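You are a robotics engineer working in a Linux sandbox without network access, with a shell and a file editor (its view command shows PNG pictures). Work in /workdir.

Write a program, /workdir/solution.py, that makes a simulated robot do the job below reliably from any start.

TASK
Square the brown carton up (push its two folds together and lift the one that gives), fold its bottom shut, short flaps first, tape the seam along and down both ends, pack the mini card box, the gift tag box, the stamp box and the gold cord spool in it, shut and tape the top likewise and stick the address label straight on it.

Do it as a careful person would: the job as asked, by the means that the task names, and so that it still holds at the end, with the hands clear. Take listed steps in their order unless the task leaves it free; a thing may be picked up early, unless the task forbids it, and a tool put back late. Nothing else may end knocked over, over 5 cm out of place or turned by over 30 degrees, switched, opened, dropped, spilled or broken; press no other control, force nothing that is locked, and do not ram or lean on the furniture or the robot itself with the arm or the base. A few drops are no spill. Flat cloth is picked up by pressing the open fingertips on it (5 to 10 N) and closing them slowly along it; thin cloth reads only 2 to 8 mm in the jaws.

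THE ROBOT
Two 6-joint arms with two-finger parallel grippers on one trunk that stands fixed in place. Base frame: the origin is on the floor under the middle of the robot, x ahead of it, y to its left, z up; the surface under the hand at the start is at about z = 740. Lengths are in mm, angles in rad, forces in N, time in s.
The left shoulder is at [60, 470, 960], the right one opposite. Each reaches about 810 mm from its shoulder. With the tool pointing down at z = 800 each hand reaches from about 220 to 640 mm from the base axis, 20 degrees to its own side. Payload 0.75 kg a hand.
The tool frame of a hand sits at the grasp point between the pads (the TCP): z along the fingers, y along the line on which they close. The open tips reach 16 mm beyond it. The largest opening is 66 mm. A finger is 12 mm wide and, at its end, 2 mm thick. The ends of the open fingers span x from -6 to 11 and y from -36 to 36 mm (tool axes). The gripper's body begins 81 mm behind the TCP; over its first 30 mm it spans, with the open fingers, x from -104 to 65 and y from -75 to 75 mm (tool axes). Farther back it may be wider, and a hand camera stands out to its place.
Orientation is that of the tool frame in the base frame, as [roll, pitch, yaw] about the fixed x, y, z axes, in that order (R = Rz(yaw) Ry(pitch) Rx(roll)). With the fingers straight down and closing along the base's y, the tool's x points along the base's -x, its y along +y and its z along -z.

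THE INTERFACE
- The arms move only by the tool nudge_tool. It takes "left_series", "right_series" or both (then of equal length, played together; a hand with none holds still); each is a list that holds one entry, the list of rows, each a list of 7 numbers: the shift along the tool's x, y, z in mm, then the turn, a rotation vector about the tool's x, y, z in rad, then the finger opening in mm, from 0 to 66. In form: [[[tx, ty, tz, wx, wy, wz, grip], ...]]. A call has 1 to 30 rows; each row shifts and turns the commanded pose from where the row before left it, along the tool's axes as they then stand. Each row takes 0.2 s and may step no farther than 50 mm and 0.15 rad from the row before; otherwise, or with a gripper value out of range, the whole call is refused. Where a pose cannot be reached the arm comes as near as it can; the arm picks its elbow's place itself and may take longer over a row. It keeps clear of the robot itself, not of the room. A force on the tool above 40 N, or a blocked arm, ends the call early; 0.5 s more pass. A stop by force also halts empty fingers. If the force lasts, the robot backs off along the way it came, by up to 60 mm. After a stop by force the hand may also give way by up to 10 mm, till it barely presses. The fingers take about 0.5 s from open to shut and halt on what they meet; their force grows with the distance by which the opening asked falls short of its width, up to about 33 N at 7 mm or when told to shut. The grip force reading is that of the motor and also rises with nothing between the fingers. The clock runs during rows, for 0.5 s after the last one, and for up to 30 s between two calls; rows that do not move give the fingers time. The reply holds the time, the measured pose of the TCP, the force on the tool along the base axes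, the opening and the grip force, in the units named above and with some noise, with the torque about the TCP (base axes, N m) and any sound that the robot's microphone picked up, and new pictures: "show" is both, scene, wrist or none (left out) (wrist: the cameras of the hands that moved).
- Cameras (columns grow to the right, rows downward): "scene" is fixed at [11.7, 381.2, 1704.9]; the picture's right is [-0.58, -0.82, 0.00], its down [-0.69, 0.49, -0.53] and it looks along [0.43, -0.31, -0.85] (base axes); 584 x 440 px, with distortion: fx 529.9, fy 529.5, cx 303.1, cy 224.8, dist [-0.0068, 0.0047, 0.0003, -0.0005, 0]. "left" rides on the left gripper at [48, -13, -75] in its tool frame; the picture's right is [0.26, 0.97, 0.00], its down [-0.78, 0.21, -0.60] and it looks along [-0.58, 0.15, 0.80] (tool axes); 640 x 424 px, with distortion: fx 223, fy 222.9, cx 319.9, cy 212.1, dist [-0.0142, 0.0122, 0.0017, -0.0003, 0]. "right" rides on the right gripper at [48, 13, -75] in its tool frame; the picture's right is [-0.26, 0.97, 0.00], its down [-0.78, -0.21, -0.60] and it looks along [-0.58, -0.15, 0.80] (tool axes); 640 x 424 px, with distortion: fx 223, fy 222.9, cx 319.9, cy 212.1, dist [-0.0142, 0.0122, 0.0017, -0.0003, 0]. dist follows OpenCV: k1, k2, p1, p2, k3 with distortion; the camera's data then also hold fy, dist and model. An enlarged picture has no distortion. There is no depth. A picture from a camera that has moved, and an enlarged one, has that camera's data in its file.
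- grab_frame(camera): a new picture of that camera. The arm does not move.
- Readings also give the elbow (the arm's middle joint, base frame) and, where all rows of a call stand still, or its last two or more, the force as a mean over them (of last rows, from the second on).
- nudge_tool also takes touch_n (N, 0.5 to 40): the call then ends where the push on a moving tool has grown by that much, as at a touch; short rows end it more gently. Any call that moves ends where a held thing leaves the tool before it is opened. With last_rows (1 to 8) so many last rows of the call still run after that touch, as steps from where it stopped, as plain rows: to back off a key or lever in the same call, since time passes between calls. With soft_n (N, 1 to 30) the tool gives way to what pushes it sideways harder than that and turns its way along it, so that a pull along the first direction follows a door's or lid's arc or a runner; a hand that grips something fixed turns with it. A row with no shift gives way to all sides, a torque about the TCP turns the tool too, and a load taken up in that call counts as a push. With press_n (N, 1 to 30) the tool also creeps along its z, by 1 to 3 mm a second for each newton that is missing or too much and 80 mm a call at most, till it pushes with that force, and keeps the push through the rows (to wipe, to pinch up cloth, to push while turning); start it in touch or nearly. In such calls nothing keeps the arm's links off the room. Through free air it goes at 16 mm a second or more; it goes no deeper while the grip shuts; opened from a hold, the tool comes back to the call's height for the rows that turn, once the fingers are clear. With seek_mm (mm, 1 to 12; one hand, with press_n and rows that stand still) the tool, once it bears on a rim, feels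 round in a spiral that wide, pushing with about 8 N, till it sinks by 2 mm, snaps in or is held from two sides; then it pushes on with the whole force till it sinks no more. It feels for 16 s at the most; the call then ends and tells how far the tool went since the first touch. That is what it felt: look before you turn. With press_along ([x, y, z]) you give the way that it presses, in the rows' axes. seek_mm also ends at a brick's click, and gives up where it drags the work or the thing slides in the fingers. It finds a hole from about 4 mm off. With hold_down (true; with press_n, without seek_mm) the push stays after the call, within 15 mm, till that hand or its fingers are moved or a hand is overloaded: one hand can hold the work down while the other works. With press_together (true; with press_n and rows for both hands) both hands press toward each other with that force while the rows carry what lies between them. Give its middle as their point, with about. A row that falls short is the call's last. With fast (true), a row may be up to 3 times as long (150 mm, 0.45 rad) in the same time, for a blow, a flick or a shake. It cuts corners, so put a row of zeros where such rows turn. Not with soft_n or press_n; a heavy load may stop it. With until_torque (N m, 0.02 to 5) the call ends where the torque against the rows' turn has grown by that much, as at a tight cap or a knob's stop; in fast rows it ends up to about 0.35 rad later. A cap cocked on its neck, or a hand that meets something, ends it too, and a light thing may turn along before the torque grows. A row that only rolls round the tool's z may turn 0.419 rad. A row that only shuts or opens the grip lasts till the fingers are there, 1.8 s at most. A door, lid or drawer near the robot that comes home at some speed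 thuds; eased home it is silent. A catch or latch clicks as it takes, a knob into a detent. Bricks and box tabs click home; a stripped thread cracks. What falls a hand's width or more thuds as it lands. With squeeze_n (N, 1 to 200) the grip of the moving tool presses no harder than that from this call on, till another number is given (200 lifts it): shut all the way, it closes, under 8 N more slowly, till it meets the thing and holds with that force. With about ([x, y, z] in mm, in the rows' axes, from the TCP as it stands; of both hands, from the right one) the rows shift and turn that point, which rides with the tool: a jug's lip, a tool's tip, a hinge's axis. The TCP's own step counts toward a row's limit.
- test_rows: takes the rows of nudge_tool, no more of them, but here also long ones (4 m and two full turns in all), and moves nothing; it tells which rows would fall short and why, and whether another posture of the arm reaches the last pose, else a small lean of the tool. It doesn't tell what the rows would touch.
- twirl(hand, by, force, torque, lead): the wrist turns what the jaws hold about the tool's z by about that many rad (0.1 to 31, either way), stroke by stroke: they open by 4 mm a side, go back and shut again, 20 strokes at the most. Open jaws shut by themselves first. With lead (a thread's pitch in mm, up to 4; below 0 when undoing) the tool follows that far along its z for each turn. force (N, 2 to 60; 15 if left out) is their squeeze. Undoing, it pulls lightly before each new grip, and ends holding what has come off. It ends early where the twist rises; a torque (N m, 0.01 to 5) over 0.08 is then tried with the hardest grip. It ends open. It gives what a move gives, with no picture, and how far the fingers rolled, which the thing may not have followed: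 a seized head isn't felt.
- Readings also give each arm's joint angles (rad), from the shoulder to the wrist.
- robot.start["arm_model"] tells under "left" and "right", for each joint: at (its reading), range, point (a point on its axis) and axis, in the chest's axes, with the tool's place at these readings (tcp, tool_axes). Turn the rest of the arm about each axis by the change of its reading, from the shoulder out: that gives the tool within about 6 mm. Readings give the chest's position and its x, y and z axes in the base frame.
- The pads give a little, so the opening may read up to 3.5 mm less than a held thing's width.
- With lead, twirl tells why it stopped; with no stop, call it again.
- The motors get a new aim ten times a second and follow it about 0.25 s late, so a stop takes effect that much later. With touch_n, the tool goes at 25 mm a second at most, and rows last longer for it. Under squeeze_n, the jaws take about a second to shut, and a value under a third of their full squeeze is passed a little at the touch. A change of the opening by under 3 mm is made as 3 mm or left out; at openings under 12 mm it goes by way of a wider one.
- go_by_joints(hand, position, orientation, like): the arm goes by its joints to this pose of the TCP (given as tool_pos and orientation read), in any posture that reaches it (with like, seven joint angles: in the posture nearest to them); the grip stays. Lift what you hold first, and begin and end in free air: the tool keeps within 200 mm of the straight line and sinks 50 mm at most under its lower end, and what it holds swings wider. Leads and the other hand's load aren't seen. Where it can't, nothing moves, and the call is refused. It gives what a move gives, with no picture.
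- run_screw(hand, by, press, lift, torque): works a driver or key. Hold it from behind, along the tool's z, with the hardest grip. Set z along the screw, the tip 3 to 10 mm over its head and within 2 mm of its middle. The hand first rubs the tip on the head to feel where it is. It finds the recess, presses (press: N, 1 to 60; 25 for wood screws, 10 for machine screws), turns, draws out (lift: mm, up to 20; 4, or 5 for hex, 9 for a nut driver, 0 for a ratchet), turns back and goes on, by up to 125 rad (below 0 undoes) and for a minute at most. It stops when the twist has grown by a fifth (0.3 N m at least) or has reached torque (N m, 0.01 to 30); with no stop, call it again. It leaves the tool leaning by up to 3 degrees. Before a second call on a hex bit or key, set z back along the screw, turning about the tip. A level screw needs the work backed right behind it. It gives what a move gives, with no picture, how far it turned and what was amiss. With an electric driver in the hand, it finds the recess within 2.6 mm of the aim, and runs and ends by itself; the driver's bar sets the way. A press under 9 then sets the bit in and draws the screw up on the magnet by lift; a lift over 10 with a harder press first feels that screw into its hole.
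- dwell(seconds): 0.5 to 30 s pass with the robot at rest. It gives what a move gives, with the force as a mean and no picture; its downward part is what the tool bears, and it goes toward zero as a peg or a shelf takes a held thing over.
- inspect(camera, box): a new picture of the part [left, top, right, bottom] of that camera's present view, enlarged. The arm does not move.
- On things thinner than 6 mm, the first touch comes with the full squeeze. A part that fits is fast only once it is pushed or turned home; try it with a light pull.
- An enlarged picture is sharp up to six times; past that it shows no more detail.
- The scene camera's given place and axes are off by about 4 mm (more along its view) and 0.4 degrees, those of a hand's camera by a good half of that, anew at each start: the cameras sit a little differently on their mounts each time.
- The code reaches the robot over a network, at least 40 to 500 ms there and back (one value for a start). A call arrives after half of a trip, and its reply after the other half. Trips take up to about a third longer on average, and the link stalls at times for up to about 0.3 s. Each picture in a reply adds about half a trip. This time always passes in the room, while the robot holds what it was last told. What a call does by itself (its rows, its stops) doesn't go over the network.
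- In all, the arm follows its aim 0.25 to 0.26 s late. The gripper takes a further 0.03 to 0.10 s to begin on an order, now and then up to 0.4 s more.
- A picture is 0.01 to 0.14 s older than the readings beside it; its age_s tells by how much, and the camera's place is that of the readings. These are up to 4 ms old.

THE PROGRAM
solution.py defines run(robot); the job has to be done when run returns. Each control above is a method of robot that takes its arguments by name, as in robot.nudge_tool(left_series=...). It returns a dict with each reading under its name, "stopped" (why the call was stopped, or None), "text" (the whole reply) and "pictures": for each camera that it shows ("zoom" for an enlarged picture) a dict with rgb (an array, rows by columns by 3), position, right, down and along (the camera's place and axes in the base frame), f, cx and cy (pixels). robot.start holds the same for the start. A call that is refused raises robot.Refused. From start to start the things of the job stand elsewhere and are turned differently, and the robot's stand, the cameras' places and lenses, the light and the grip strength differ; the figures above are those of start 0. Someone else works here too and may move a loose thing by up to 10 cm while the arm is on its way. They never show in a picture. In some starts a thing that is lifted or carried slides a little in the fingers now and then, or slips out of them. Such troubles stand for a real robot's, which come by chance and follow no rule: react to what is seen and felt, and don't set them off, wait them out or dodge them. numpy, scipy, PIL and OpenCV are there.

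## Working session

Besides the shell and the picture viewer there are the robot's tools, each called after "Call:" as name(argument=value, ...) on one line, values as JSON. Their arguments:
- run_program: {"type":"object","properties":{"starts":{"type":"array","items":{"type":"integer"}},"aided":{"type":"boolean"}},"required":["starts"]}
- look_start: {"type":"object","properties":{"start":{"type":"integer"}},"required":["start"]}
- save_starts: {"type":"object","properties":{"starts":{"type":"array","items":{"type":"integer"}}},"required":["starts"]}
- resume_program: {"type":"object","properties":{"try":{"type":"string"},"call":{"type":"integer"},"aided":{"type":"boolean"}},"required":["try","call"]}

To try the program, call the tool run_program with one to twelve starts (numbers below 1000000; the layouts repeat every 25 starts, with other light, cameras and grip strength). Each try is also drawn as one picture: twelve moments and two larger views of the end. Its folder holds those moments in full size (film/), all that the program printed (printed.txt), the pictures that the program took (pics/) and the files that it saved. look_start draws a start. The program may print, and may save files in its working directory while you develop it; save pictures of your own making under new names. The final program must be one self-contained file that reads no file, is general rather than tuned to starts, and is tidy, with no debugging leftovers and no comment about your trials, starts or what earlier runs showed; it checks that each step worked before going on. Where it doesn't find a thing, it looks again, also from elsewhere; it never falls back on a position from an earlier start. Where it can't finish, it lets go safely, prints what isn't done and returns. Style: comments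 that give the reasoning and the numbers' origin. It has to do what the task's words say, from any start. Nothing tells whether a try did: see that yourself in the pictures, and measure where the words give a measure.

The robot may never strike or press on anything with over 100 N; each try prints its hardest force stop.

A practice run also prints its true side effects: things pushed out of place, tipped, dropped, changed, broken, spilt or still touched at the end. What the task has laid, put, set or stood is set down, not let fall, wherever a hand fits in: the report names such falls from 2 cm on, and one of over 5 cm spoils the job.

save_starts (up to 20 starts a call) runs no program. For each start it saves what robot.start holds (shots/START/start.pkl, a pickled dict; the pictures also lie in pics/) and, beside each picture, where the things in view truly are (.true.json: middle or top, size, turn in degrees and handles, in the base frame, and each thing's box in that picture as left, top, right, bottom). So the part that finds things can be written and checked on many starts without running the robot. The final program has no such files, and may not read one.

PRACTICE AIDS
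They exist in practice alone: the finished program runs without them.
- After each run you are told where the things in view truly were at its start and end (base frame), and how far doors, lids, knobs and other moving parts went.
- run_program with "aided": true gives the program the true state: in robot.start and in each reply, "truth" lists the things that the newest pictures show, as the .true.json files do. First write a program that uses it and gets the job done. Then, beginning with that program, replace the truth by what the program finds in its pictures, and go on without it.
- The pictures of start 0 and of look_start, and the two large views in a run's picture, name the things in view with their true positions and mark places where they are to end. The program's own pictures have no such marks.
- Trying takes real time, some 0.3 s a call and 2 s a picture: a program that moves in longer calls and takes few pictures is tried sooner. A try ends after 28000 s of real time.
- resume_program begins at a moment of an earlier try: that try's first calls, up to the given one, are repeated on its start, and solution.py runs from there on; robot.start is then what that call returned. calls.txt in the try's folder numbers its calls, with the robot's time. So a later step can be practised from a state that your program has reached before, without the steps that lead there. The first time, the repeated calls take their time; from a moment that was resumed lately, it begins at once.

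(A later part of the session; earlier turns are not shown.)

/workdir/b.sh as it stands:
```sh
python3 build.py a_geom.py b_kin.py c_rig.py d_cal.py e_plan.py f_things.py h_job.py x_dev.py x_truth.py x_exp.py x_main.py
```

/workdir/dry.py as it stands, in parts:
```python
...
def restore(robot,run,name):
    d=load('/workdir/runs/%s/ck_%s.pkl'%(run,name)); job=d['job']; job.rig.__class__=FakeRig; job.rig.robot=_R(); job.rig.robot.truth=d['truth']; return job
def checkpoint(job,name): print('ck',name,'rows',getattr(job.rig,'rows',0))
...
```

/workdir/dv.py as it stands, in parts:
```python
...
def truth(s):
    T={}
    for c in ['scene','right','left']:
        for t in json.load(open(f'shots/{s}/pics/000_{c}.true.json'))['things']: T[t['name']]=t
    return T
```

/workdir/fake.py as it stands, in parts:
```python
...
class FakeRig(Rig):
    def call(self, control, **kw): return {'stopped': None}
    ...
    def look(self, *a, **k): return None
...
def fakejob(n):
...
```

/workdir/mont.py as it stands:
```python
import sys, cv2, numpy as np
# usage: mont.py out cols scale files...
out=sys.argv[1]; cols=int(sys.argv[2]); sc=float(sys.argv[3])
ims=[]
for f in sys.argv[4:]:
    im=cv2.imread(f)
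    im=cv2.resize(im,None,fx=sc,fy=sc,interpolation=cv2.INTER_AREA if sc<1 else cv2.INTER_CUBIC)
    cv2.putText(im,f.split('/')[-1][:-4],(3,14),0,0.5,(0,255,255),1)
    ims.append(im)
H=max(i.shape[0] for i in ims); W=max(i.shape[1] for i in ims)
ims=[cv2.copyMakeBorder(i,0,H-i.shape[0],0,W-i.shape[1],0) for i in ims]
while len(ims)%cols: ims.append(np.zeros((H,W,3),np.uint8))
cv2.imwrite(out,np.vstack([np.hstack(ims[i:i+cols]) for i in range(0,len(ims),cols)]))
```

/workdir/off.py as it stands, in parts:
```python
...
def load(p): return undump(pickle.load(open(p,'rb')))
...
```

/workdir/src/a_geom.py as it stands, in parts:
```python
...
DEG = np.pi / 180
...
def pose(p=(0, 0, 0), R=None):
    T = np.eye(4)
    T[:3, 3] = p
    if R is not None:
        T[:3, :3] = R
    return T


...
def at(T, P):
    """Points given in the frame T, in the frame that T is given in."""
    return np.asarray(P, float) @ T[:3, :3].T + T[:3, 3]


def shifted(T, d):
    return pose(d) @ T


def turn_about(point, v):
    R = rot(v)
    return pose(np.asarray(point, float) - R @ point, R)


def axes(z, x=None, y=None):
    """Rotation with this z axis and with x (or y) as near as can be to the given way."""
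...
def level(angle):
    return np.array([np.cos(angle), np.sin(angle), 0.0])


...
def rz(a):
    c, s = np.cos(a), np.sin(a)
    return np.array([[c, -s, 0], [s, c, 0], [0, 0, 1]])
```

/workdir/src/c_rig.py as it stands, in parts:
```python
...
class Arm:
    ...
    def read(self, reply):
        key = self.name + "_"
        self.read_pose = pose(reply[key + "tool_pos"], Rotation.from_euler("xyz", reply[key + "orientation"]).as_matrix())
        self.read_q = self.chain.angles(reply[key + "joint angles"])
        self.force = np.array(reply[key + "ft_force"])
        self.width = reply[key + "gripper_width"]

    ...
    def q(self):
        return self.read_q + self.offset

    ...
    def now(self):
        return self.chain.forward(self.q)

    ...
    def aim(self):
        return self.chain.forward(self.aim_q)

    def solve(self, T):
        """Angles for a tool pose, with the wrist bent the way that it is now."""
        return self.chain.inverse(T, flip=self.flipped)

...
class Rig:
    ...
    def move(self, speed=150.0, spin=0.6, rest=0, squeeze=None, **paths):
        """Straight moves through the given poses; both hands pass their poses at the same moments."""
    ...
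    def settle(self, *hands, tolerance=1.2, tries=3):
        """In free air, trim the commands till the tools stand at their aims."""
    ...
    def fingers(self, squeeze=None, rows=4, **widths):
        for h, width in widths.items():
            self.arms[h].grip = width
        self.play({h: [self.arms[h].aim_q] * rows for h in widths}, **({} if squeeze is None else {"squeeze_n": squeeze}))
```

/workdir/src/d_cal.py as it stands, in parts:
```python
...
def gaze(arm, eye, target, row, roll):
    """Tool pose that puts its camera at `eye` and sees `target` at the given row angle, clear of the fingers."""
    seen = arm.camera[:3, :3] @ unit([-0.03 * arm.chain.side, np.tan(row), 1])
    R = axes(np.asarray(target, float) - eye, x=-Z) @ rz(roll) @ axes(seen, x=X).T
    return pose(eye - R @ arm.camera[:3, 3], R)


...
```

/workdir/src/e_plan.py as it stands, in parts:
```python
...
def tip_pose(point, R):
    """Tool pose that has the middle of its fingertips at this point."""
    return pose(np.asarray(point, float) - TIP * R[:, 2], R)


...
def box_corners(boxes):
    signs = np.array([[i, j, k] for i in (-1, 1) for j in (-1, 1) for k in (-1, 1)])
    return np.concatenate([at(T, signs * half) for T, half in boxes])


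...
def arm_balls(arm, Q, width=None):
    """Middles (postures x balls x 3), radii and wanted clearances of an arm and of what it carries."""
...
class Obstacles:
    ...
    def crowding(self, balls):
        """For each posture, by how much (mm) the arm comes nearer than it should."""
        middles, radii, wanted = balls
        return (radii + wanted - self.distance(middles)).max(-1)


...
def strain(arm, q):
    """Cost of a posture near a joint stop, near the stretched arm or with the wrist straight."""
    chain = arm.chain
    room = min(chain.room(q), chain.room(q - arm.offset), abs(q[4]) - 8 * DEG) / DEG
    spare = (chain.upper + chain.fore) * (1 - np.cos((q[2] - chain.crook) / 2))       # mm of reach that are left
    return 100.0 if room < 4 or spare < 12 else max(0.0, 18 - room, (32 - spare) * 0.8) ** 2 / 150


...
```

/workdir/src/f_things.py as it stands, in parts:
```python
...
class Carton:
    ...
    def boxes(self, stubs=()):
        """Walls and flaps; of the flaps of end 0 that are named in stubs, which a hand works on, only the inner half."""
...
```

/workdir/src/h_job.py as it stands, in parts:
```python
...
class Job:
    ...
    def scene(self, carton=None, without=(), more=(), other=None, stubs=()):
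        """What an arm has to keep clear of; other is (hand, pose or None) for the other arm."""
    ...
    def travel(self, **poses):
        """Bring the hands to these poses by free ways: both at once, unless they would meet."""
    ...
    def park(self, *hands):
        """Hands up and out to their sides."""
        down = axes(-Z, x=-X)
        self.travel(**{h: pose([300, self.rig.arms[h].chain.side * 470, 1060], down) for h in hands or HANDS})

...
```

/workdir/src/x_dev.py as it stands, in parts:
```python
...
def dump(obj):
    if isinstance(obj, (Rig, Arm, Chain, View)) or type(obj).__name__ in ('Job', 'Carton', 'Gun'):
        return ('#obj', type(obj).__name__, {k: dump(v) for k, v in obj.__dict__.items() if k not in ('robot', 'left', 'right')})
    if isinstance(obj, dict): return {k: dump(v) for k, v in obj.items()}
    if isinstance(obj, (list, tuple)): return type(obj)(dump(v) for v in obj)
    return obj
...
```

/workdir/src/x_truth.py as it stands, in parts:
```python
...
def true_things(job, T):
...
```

View /workdir/runs/053_start10/film.png

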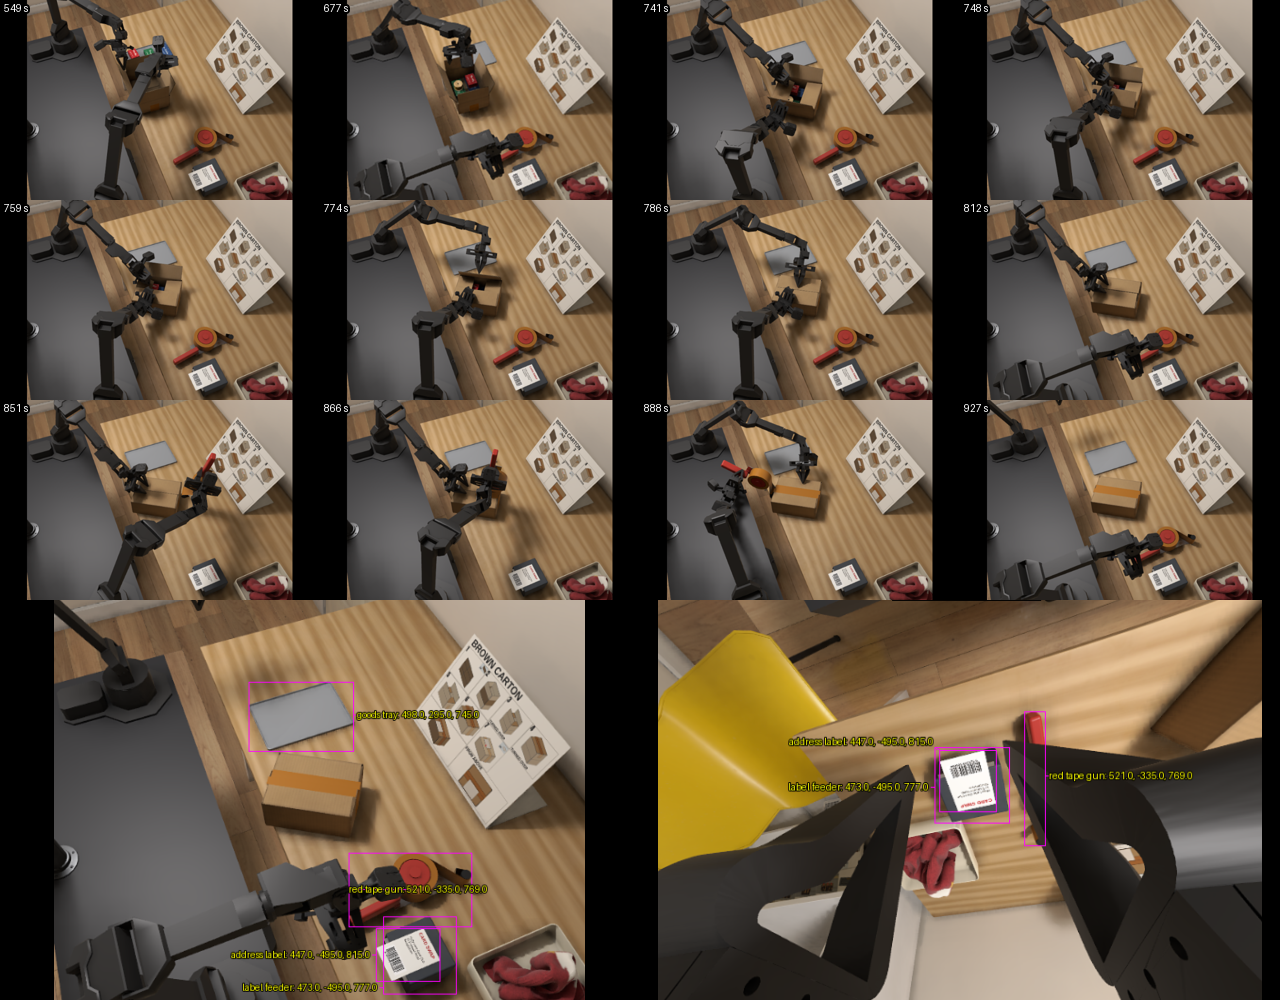

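```bash
cd /workdir
python3 - <<'E'
import json,glob
for n in (10,3):
  for f in glob.glob('/workdir/shots/%d/pics/000_*.true.json'%n):
    for t in json.load(open(f))['things']:
        if 'label' in t['name'] or 'gun' in t['name']: print(n,f[-16:],t)
E
cat > src/x_main.py <<'E'
def run(robot):
    job=restore(robot,'053_start10','gun2'); rig=job.rig; L,R=rig.left,rig.right
    c=np.array([447,-495,815.]); P=c+np.array([[i*70,j*80,k*30] for i in(-1,1) for j in(-1,1) for k in(-2,0.5)])
    rig.look('scene',P)
    rig.look('scene',box_corners(job.carton.boxes()))
    for eye,row,roll in (((300,-490,1000),-25,0),((420,-290,930),-25,0),((260,-470,900),-25,0)):
        best=None
        for roll in range(-180,180,15):
            T=gaze(R,np.array(eye,float),c,row*DEG,roll*DEG); q=R.solve(T)
            cost=strain(R,q)+max(0,job.scene().crowding(arm_balls(R,q))[0])+abs(q[3])*.2
            if best is None or cost<best[0]: best=cost,T,roll
        print(eye,best[0],best[2])
        if best[0]<8:
            job.travel(right=best[1]); rig.call('dwell',seconds=0.6); rig.look('right',P); print(rig.robot.fresh.get('address label'))
    job.park('right')
E
sh b.sh
```

```text
10 _scene.true.json {'name': 'address label', 'centre': [447.0, -495.0, 815.0], 'size': [76.0, 114.0, 0.0], 'yaw': -90.0, 'tilt': 0, 'foot_top_z': [814.0, 816.0], 'box': [354, 361, 424, 419]}
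10 _right.true.json {'name': 'address label', 'centre': [447.0, -495.0, 815.0], 'size': [76.0, 114.0, 0.0], 'yaw': -90.0, 'tilt': 0, 'foot_top_z': [814.0, 816.0], 'box': [12, 193, 120, 252]}
10 0_left.true.json {'name': 'address label', 'centre': [447.0, -495.0, 815.0], 'size': [76.0, 114.0, 0.0], 'yaw': -90.0, 'tilt': 0, 'foot_top_z': [814.0, 816.0]}
3 _scene.true.json {'name': 'address label', 'centre': [456.0, -461.0, 815.0], 'size': [76.0, 114.0, 0.0], 'yaw': -95.0, 'tilt': 0, 'foot_top_z': [814.0, 816.0], 'box': [321, 336, 371, 374]}
3 _right.true.json {'name': 'address label', 'centre': [456.0, -461.0, 815.0], 'size': [76.0, 114.0, 0.0], 'yaw': -95.0, 'tilt': 0, 'foot_top_z': [814.0, 816.0], 'box': [120, 209, 164, 238]}
3 0_left.true.json {'name': 'address label', 'centre': [456.0, -461.0, 815.0], 'size': [76.0, 114.0, 0.0], 'yaw': -95.0, 'tilt': 0, 'foot_top_z': [814.0, 816.0]}
```

Call:
resume_program(try="053_start10", call=539, aided=true)

```text
start 10: the program ran to its end; ended at 931 s after 12 calls; force stops 0; side effects: none; picture: runs/054_start10/film.png
truly, at the start (base frame, mm): brown carton middle [498.0, 40.0, 742.0], turned -90.0 degrees; mini card box middle [588.0, 295.0, 761.0], turned -88.0 degrees; brown carton inside top [453.0, 40.0, 823.0], turned -90.0 degrees; gift tag box middle [498.0, 290.0, 758.0], turned -93.0 degrees; stamp box middle [410.0, 338.0, 759.0], turned -86.0 degrees; gold cord spool middle [410.0, 243.0, 761.0], turned 90.0 degrees; address label middle [447.0, -495.0, 815.0], turned -90.0 degrees; goods tray middle [498.0, 295.0, 745.0], turned -90.0 degrees; brown carton back bottom flap middle [407.0, -120.0, 751.0], turned to 0.0 degrees (shut 90.0, open 0.0); brown carton right bottom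 flap middle [411.0, -150.0, 745.0], turned to -0.0 degrees (shut 90.0, open 0.0); brown carton front bottom flap middle [407.0, 40.0, 742.0], turned to 0.0 degrees (shut 90.0, open 0.0); brown carton left bottom flap middle [411.0, 70.0, 748.0], turned to 0.0 degrees (shut 90.0, open 0.0); brown carton back wall middle [498.0, -120.0, 751.0], turned to 178.0 degrees (shut 90.0, open 0.0); brown carton right wall middle [498.0, -150.0, 745.0], turned to 2.0 degrees (shut 90.0, open 0.0); brown carton left wall middle [498.0, 70.0, 748.0], turned to 2.0 degrees (shut 90.0, open 0.0); brown carton back top flap middle [589.0, -120.0, 751.0], turned to 0.0 degrees (shut 90.0, open 0.0)
truly, at the end (base frame, mm): brown carton middle [552.0, -50.0, 905.0], turned 9.0 degrees; address label middle [447.0, -495.0, 815.0], turned -90.0 degrees; label feeder middle [473.0, -495.0, 777.0], turned -90.0 degrees; red tape gun middle [521.0, -306.0, 769.0], turned -15.0 degrees; goods tray middle [498.0, 295.0, 745.0], turned -90.0 degrees
truly, parts that move: brown carton back bottom flap turns from 90 (shut) to 0 (open) degrees: 0 at the start, 0 to 0 on the way, 0 at the end; brown carton right bottom flap turns from 90 (shut) to 0 (open) degrees: -0 at the start, -0 to -0 on the way, -0 at the end; brown carton front bottom flap turns from 90 (shut) to 0 (open) degrees: 0 at the start, 0 to 90 on the way, 90 at the end; brown carton left bottom flap turns from 90 (shut) to 0 (open) degrees: 0 at the start, 0 to 89.7 on the way, 89.7 at the end; brown carton back wall turns from 90 (shut) to 0 (open) degrees: 178 at the start, 87.8 to 178 on the way, 87.9 at the end; brown carton right wall turns from 90 (shut) to 0 (open) degrees: 2 at the start, 2 to 92.2 on the way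, 92.1 at the end; brown carton left wall turns from 90 (shut) to 0 (open) degrees: 2 at the start, 2 to 92.2 on the way, 92.1 at the end; brown carton back top flap turns from 90 (shut) to 0 (open) degrees: 0 at the start, -23.4 to 90.8 on the way, 39.7 at the end
!! resume mismatch left [-0.02 -0.4   1.96  0.07  1.58  0.02] [ 0.05 -0.42  1.96 -0.02  1.55  0.1 ]
(300, -490, 1000) 0.004448436588598224 -15
{'name': 'address label', 'centre': [447.0, -495.0, 815.0], 'size': [76.0, 114.0, 0.0], 'yaw': -90.0, 'tilt': 0, 'foot_top_z': [814.0, 816.0]}
(420, -290, 930) 0.14119542921221082 -45
{'name': 'address label', 'centre': [447.0, -495.0, 815.0], 'size': [76.0, 114.0, 0.0], 'yaw': -90.0, 'tilt': 0, 'foot_top_z': [814.0, 816.0]}
(260, -470, 900) 0.5183439873240386 -60
{'name': 'address label', 'centre': [447.0, -495.0, 815.0], 'size': [76.0, 114.0, 0.0], 'yaw': -90.0, 'tilt': 0, 'foot_top_z': [814.0, 816.0]}
```

```bash
cd /workdir; ls runs/054_start10/pics; python3 mont.py v/a.png 2 1 runs/054_start10/pics/*zoom.png
```

```text
609_zoom.json
609_zoom.png
610_zoom.json
610_zoom.png
613_zoom.json
613_zoom.png
616_zoom.json
616_zoom.png
619_zoom.json
619_zoom.png
```

View /workdir/v/a.png

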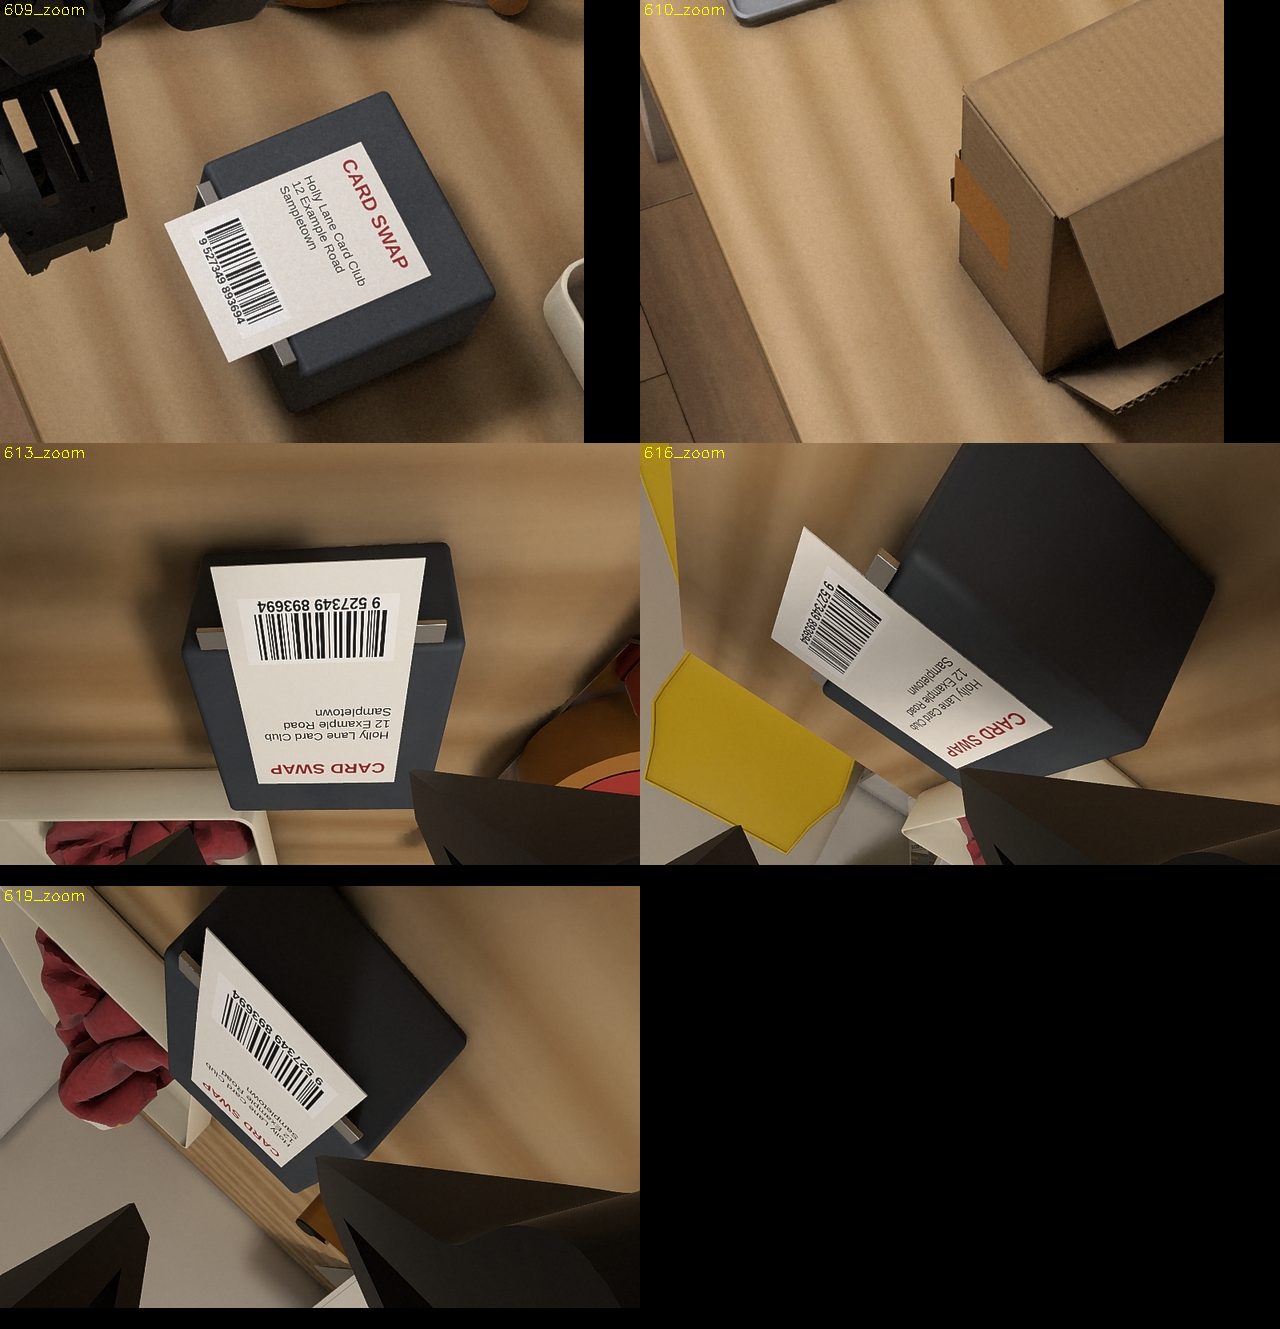

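```bash
cd /workdir; head -5 runs/054_start10/calls.txt | cut -c1-200; wc -l runs/05[34]_start10/calls.txt; diff <(cut -c1-60 runs/053_start10/calls.txt) <(cut -c1-60 runs/054_start10/calls.txt) | head -20; ls runs/054_start10
```

```text
1 0.1 s grab_frame
2 1.0 s go_by_joints
3 1.8 s go_by_joints
4 5.8 s nudge_tool
5 7.0 s dwell
  539 runs/053_start10/calls.txt
  551 runs/054_start10/calls.txt
 1090 total
485,539c485,551
< 485 821.2 s go_by_joints
< 486 823.5 s nudge_tool
< 487 824.6 s nudge_tool
< 488 825.8 s nudge_tool
< 489 827.0 s nudge_tool
< 490 828.2 s nudge_tool
< 491 829.5 s nudge_tool
< 492 830.7 s nudge_tool
< 493 831.9 s nudge_tool
< 494 833.0 s nudge_tool
< 495 834.6 s nudge_tool
< 496 839.6 s nudge_tool
< 497 842.4 s nudge_tool
< 498 845.4 s nudge_tool
< 499 846.4 s nudge_tool
< 500 847.6 s nudge_tool
< 501 848.7 s nudge_tool
< 502 848.8 s grab_frame
< 503 849.9 s nudge_tool
calls.txt
film
film.png
log.pkl
pics
printed.txt
solution.py
```

View /workdir/runs/054_start10/film.png

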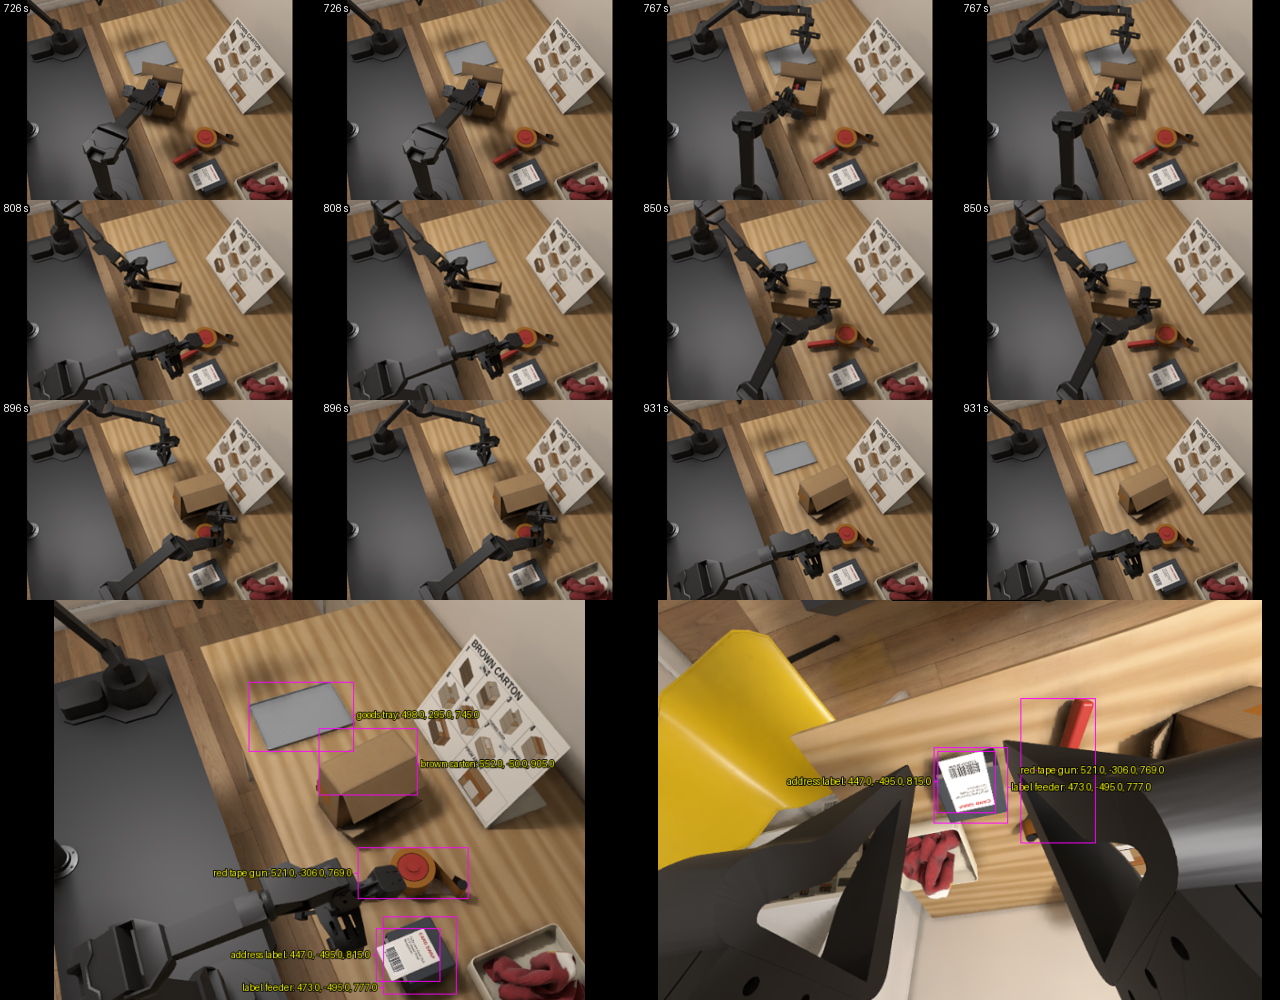

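```bash
cd /workdir; paste <(sed -n 482,490p runs/053_start10/calls.txt) <(sed -n 482,490p runs/054_start10/calls.txt); paste <(sed -n 534,539p runs/053_start10/calls.txt) <(sed -n 534,539p runs/054_start10/calls.txt); grep -n go_by runs/053_start10/calls.txt; ls runs | tail -5; python3 - <<'E'
import pickle,numpy as np
np.set_printoptions(suppress=True,precision=1,linewidth=200)
L=pickle.load(open('/workdir/runs/053_start10/log.pkl','rb'))
R=[l for l in L if l[0]=='right']
for l in R[24:46]: print(np.degrees(l[1]),np.degrees(l[2]-l[1]))
E
```

```text
482 813.9 s grab_frame	482 813.9 s grab_frame
483 814.3 s grab_frame	483 814.3 s grab_frame
484 816.6 s nudge_tool	484 816.6 s nudge_tool
485 821.2 s go_by_joints	485 820.9 s go_by_joints
486 823.5 s nudge_tool	486 823.1 s nudge_tool
487 824.6 s nudge_tool	487 824.3 s nudge_tool
488 825.8 s nudge_tool	488 825.5 s nudge_tool
489 827.0 s nudge_tool	489 826.7 s nudge_tool
490 828.2 s nudge_tool	490 827.9 s nudge_tool
534 913.8 s nudge_tool	534 901.2 s nudge_tool
535 915.2 s nudge_tool	535 902.6 s nudge_tool
536 917.0 s nudge_tool	536 904.1 s nudge_tool
537 919.2 s nudge_tool	537 906.3 s nudge_tool
538 923.5 s go_by_joints	538 909.7 s go_by_joints
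539 926.9 s nudge_tool	539 913.1 s nudge_tool
2:2 1.0 s go_by_joints
3:3 1.8 s go_by_joints
186:186 351.3 s go_by_joints
243:243 452.4 s go_by_joints
485:485 821.2 s go_by_joints
538:538 923.5 s go_by_joints
050_start10
051_start10
052_start10
053_start10
054_start10
[ -1.9 -23.4 112.4   3.6  93.3   0. ] [-0.1 -0.7 -0.9  0.1 -0.2  0.5]
[ -1.9 -23.4 112.4   3.6  93.3   0. ] [-0.1 -0.7 -0.9  0.1 -0.2  0.5]
[ -1.9 -23.4 112.4   3.6  93.3   0. ] [-0.1 -0.7 -0.9  0.1 -0.2  0.5]
[ -1.9 -23.4 112.4   3.6  93.3   0. ] [-0.1 -0.7 -0.9  0.1 -0.2  0.5]
[ -1.9 -23.4 112.4   3.6  93.3   0. ] [-0.1 -0.7 -0.9  0.1 -0.2  0.5]
[ -1.9 -23.4 112.4   3.6  93.3   0. ] [-0.1 -0.7 -0.9  0.1 -0.2  0.5]
[ -1.9 -23.4 112.4   3.6  93.3   0. ] [-0.1 -0.7 -0.9  0.1 -0.2  0.5]
[ -4.1 -11.7 105.   36.6  78.9 -11.4] [-0.5 -0.1 -0.9  0.5  0.1 -0.5]
[   6.8   21.4   99.9 -165.9  -55.2   -4.7] [ 0.6  0.  -1.4  0.1 -0.1  0.5]
[   7.7   27.6  101.9 -164.4  -47.    -6.2] [ 0.9 -0.2 -0.1 -0.1 -0.   0.6]
[   8.5   28.   101.7 -165.   -47.4   -4.9] [ 0.6 -0.3 -1.   0.1  0.   0.6]
[   8.5   28.1  101.6 -164.8  -47.    -4.9] [-0.1 -0.3 -0.9  0.4  0.2 -0.3]
[   8.4   28.1  101.6 -164.5  -47.2   -5.4] [-0.2 -1.6  0.2  0.3  0.1 -0.1]
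[   9.3   32.3  102.4 -163.5  -42.    -6.1] [ 0.2 -0.2 -0.1  0.2  0.  -0.1]
[   9.2   32.6  102.  -163.8  -42.2   -5.6] [-0.5 -0.4 -0.8  0.2 -0.2  0. ]
[   8.9   32.5  102.2 -163.5  -42.5   -6.3] [-0.3 -1.7  0.1  0.2  0.1 -0.2]
[   8.9   32.5  102.4 -163.5  -41.6   -6. ] [ 0.3 -1.7 -0.1 -0.1 -0.3  0.3]
[   9.1   32.4  102.5 -163.8  -41.6   -5.7] [ 0.1 -1.5 -0.2  0.1 -0.3 -0. ]
[  -7.5   40.3   85.5 -117.5  -78.    -5.2] [-0.2 -0.9 -1.   1.2 -0.7  0.1]
[-16.4  33.7  89.  -90.4 -93.4  11.8] [ 0.  -2.9  0.5  1.5 -0.5 -0.5]
[ 18.   28.8  86.8 -57.  -41.9  63.9] [ 0.1 -2.3 -2.2  1.  -0.5  0.2]
[ 19.3  28.6  90.3 -52.2 -42.9  58.3] [ 0.2 -2.2 -1.1  0.3 -0.5  0.1]
```

```bash
cd /workdir
cat > t5.py <<'E'
exec(open('/workdir/fake.py').read())
for n in range(25):
    job=fakejob(n)
    if job is None or 'address label' not in job.truth: print(n,'-'); continue
    l=job.truth['address label']; a=(l['yaw']+90)*DEG
    Lb=pose(np.array(l['centre'])-57*level(a),rz(a)); job.carton=None
    sc=job.scene(); R=job.rig.right; out=[]
    for slant in (-60,-45,-30,0,30,45,60):
        got='--'
        for pitch in (10,20,30,40,50,60):
            c=[]
            for side in (1,-1):
                T=Lb@turn_about([14,0,0],pitch*DEG*Y)@tip_pose([14,0,0],axes(level(slant*DEG),y=side*Z))
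                for P in (T,):
                    q=R.solve(P); c.append(strain(R,q)+max(0,sc.crowding(arm_balls(R,q,16.))[0])/3)
            if min(c)<2: got='%d'%pitch; break
        out.append(got)
    print(n,np.round(Lb[:2,3]),round(a/DEG),out)
print(np.round(R.chain.limit/DEG))
E
python3 t5.py
```

```text
0 [ 339. -429.] 5 ['20', '30', '30', '50', '30', '20', '10']
1 [ 277. -448.] 20 ['--', '--', '--', '60', '30', '30', '10']
2 [ 325. -554.] 9 ['40', '30', '30', '30', '20', '10', '10']
3 [ 399. -456.] -5 ['20', '10', '10', '20', '20', '10', '10']
4 [ 300. -382.] 0 ['40', '30', '30', '50', '30', '30', '40']
5 [ 334. -489.] -15 ['10', '20', '30', '30', '30', '30', '40']
6 [ 402. -349.] 2 ['10', '10', '20', '20', '10', '10', '10']
7 [ 386. -404.] -11 ['20', '10', '10', '20', '30', '20', '10']
8 [ 278. -393.] -2 ['40', '60', '60', '60', '60', '60', '50']
9 [ 345. -435.] -8 ['50', '10', '30', '30', '30', '30', '20']
10 [ 390. -495.] 0 ['10', '10', '20', '30', '20', '10', '10']
11 [ 368. -554.] 18 ['30', '30', '40', '30', '10', '10', '10']
12 [ 321. -485.] -8 ['20', '30', '30', '30', '30', '30', '40']
13 [ 346. -335.] -1 ['20', '30', '30', '30', '30', '30', '10']
14 [ 314. -534.] -1 ['20', '30', '30', '30', '30', '30', '10']
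15 [ 312. -342.] -20 ['50', '40', '30', '30', '30', '40', '50']
16 [ 375. -551.] 13 ['10', '30', '30', '20', '10', '10', '10']
17 [ 380. -414.] 33 ['40', '30', '30', '20', '10', '10', '10']
18 [ 326. -390.] -28 ['10', '20', '20', '30', '30', '40', '50']
19 [ 378. -398.] 1 ['10', '10', '20', '30', '20', '10', '10']
20 [ 290. -509.] -8 ['30', '30', '30', '--', '60', '60', '40']
21 [ 290. -479.] -3 ['40', '40', '50', '--', '60', '40', '40']
22 [ 397. -412.] -14 ['20', '10', '10', '20', '20', '20', '10']
23 [ 367. -449.] 19 ['30', '30', '30', '30', '10', '10', '10']
24 -
[[-175.  175.]
 [-104.   70.]
 [   2.  178.]
 [-175.  175.]
 [-105.  126.]
 [-175.  175.]]
```

```bash
cd /workdir; cat > src/x_main.py <<'E'
def run(robot):
    job=restore(robot,'025_start10','cal'); rig=job.rig; L,R=rig.left,rig.right
    rig.look('scene'); job.carton=None; true_things(job,rig.robot.truth)
    Lb=pose([390,-495,815.]); pitch,slant=20,45
    def say(l,cam=('right',)):
        P=at(R.now,[[i*70,j*70,16+k*90] for i in(-1,1) for j in(-1,1) for k in(-.3,1)])
        for c in cam: rig.look(c,P)
        print(l,rig.robot.n,rig.robot.fresh.get('address label'),'tip',np.round(at(R.now,16*Z)),'d',np.round(R.now[:3,3]-R.aim[:3,3]),'w',R.width)
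    grips=[tip_pose([13,0,0],axes(level(slant*DEG),y=side*Z)) for side in (1,-1)]
    hold=lambda g,p=pitch: Lb@turn_about([13,0,0],p*DEG*Y)@g
    g=min(grips,key=lambda g: max(0,job.scene().crowding(arm_balls(R,R.solve(hold(g)),16.))[0])+strain(R,R.solve(hold(g))))
    T=hold(g); R.grip=18; L.grip=0
    job.travel(right=shifted(T,[-45,-25,15]),left=gaze(L,np.array([400,-120,960.]),np.array([430,-480,830.]),-25*DEG,0))
    rig.move(right=shifted(T,[-22,-10,0]),rest=1); rig.settle('right'); say('before',('right','left'))
    rig.move(right=T,speed=30,rest=1); rig.settle('right',tries=1); say('in',('right','left'))
    rig.fingers(right=0,squeeze=15,rows=6); say('shut',('right','left'))
    for d in ([0,0,15],[10,0,45],[15,0,90],[15,0,140]):
        rig.move(right=shifted(T,d),speed=40,rest=1); say('up',('left',))
    checkpoint(job,'peeled')
    pickle.dump(g,open('g.pkl','wb'))
    for p in (0,40):
        rig.move(right=shifted(hold(g,p),[15,0,140]),speed=40,rest=3); say('pitch %d'%p,('left','right'))
E
sh b.sh
```

```text
(no output)
```

Call:
resume_program(try="025_start10", call=32, aided=true)

```text
start 10: the program ran to its end; ended at 66 s after 27 calls; force stops 0; side effects: swap label is still touched; picture: runs/055_start10/film.png
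truly, at the start (base frame, mm): brown carton middle [498.0, 40.0, 742.0], turned -90.0 degrees; mini card box middle [588.0, 295.0, 761.0], turned -88.0 degrees; brown carton inside top [453.0, 40.0, 823.0], turned -90.0 degrees; gift tag box middle [498.0, 290.0, 758.0], turned -93.0 degrees; stamp box middle [410.0, 338.0, 759.0], turned -86.0 degrees; gold cord spool middle [410.0, 243.0, 761.0], turned 90.0 degrees; address label middle [447.0, -495.0, 815.0], turned -90.0 degrees; goods tray middle [498.0, 295.0, 745.0], turned -90.0 degrees; brown carton back bottom flap middle [407.0, -120.0, 751.0], turned to 0.0 degrees (shut 90.0, open 0.0); brown carton right bottom flap middle [411.0, -150.0, 745.0], turned to -0.0 degrees (shut 90.0, open 0.0); brown carton front bottom flap middle [407.0, 40.0, 742.0], turned to 0.0 degrees (shut 90.0, open 0.0); brown carton left bottom flap middle [411.0, 70.0, 748.0], turned to 0.0 degrees (shut 90.0, open 0.0); brown carton back wall middle [498.0, -120.0, 751.0], turned to 178.0 degrees (shut 90.0, open 0.0); brown carton right wall middle [498.0, -150.0, 745.0], turned to 2.0 degrees (shut 90.0, open 0.0); brown carton left wall middle [498.0, 70.0, 748.0], turned to 2.0 degrees (shut 90.0, open 0.0); brown carton back top flap middle [589.0, -120.0, 751.0], turned to 0.0 degrees (shut 90.0, open 0.0)
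truly, at the end (base frame, mm): brown carton middle [498.0, 40.0, 742.0], turned -90.0 degrees; mini card box middle [588.0, 295.0, 761.0], turned -88.0 degrees; brown carton inside top [453.0, 40.0, 823.0], turned -90.0 degrees; gift tag box middle [498.0, 290.0, 758.0], turned -93.0 degrees; stamp box middle [410.0, 338.0, 759.0], turned -86.0 degrees; gold cord spool middle [410.0, 243.0, 761.0], turned 90.0 degrees; address label middle [443.0, -495.0, 922.0], turned -90.0 degrees; label feeder middle [473.0, -495.0, 777.0], turned -90.0 degrees; brown carton right bottom flap middle [411.0, -150.0, 745.0], turned to -0.0 degrees (shut 90.0, open 0.0); brown carton back bottom flap middle [407.0, -120.0, 751.0], turned to 0.0 degrees (shut 90.0, open 0.0); brown carton right wall middle [498.0, -150.0, 745.0], turned to 2.0 degrees (shut 90.0, open 0.0); brown carton back wall middle [498.0, -120.0, 751.0], turned to 178.0 degrees (shut 90.0, open 0.0); red tape gun middle [523.0, -345.0, 769.0], turned 0.0 degrees; brown carton right top flap middle [585.0, -150.0, 745.0], turned to -0.0 degrees (shut 90.0, open 0.0); brown carton back top flap middle [589.0, -120.0, 751.0], turned to 0.0 degrees (shut 90.0, open 0.0); brown carton front bottom flap middle [407.0, 40.0, 742.0], turned to 0.0 degrees (shut 90.0, open 0.0)
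truly, parts that move: brown carton back bottom flap turns from 90 (shut) to 0 (open) degrees: 0 at the start, 0 to 0 on the way, 0 at the end; brown carton right bottom flap turns from 90 (shut) to 0 (open) degrees: -0 at the start, -0 to -0 on the way, -0 at the end; brown carton front bottom flap turns from 90 (shut) to 0 (open) degrees: 0 at the start, 0 to 0 on the way, 0 at the end; brown carton left bottom flap turns from 90 (shut) to 0 (open) degrees: 0 at the start, 0 to 0 on the way, 0 at the end; brown carton back wall turns from 90 (shut) to 0 (open) degrees: 178 at the start, 178 to 178 on the way, 178 at the end; brown carton right wall turns from 90 (shut) to 0 (open) degrees: 2 at the start, 2 to 2 on the way, 2 at the end; brown carton left wall turns from 90 (shut) to 0 (open) degrees: 2 at the start, 2 to 2 on the way, 2 at the end; brown carton back top flap turns from 90 (shut) to 0 (open) degrees: 0 at the start, 0 to 0 on the way, 0 at the end
before 38 {'name': 'address label', 'centre': [447.0, -495.0, 815.0], 'size': [76.0, 114.0, 0.0], 'yaw': -90.0, 'tilt': 0, 'foot_top_z': [814.0, 816.0]} tip [ 381. -505.  814.] d [ 0. -0. -1.] w 18.0
in 42 {'name': 'address label', 'centre': [447.0, -495.0, 815.0], 'size': [76.0, 114.0, 0.0], 'yaw': -90.0, 'tilt': 0, 'foot_top_z': [814.0, 816.0]} tip [ 406. -496.  816.] d [ 3. -1.  1.] w 18.0
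shut 45 {'name': 'address label', 'centre': [448.0, -495.0, 820.0], 'size': [76.0, 114.0, 0.0], 'yaw': -90.0, 'tilt': 0, 'foot_top_z': [815.0, 826.0]} tip [ 405. -496.  820.] d [ 2. -1.  5.] w 0.0
up 47 {'name': 'address label', 'centre': [445.0, -494.0, 826.0], 'size': [76.0, 114.0, 0.0], 'yaw': -90.0, 'tilt': 12, 'foot_top_z': [815.0, 837.0]} tip [ 404. -495.  832.] d [1. 0. 2.] w 0.0
up 49 {'name': 'address label', 'centre': [449.0, -496.0, 841.0], 'size': [76.0, 114.0, 0.0], 'yaw': -90.0, 'tilt': 29, 'foot_top_z': [815.0, 866.0]} tip [ 413. -497.  861.] d [-0. -2.  1.] w 0.0
up 51 {'name': 'address label', 'centre': [452.0, -495.0, 882.0], 'size': [76.0, 114.0, 0.0], 'yaw': -90.0, 'tilt': 34, 'foot_top_z': [853.0, 911.0]} tip [ 418. -495.  906.] d [-0. -0.  1.] w 0.0
up 53 {'name': 'address label', 'centre': [452.0, -495.0, 933.0], 'size': [76.0, 114.0, 0.0], 'yaw': -91.0, 'tilt': 34, 'foot_top_z': [904.0, 961.0]} tip [ 419. -496.  957.] d [ 0. -1.  2.] w 0.0
== checkpoint peeled at call 53, t=61.7
pitch 0 56 {'name': 'address label', 'centre': [457.0, -493.0, 947.0], 'size': [76.0, 114.0, 0.0], 'yaw': -90.0, 'tilt': 17, 'foot_top_z': [934.0, 959.0]} tip [ 418. -494.  955.] d [-0.  1.  0.] w 0.0
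pitch 40 59 {'name': 'address label', 'centre': [443.0, -495.0, 922.0], 'size': [76.0, 114.0, 0.0], 'yaw': -90.0, 'tilt': 51, 'foot_top_z': [880.0, 965.0]} tip [ 419. -495.  959.] d [ 1. -0.  4.] w 0.0
```

```bash
cd /workdir; ls runs/055_start10/pics | wc -l; python3 mont.py v/a.png 4 0.55 $(ls runs/055_start10/pics/*.png | tail -14)
```

```text
32
```

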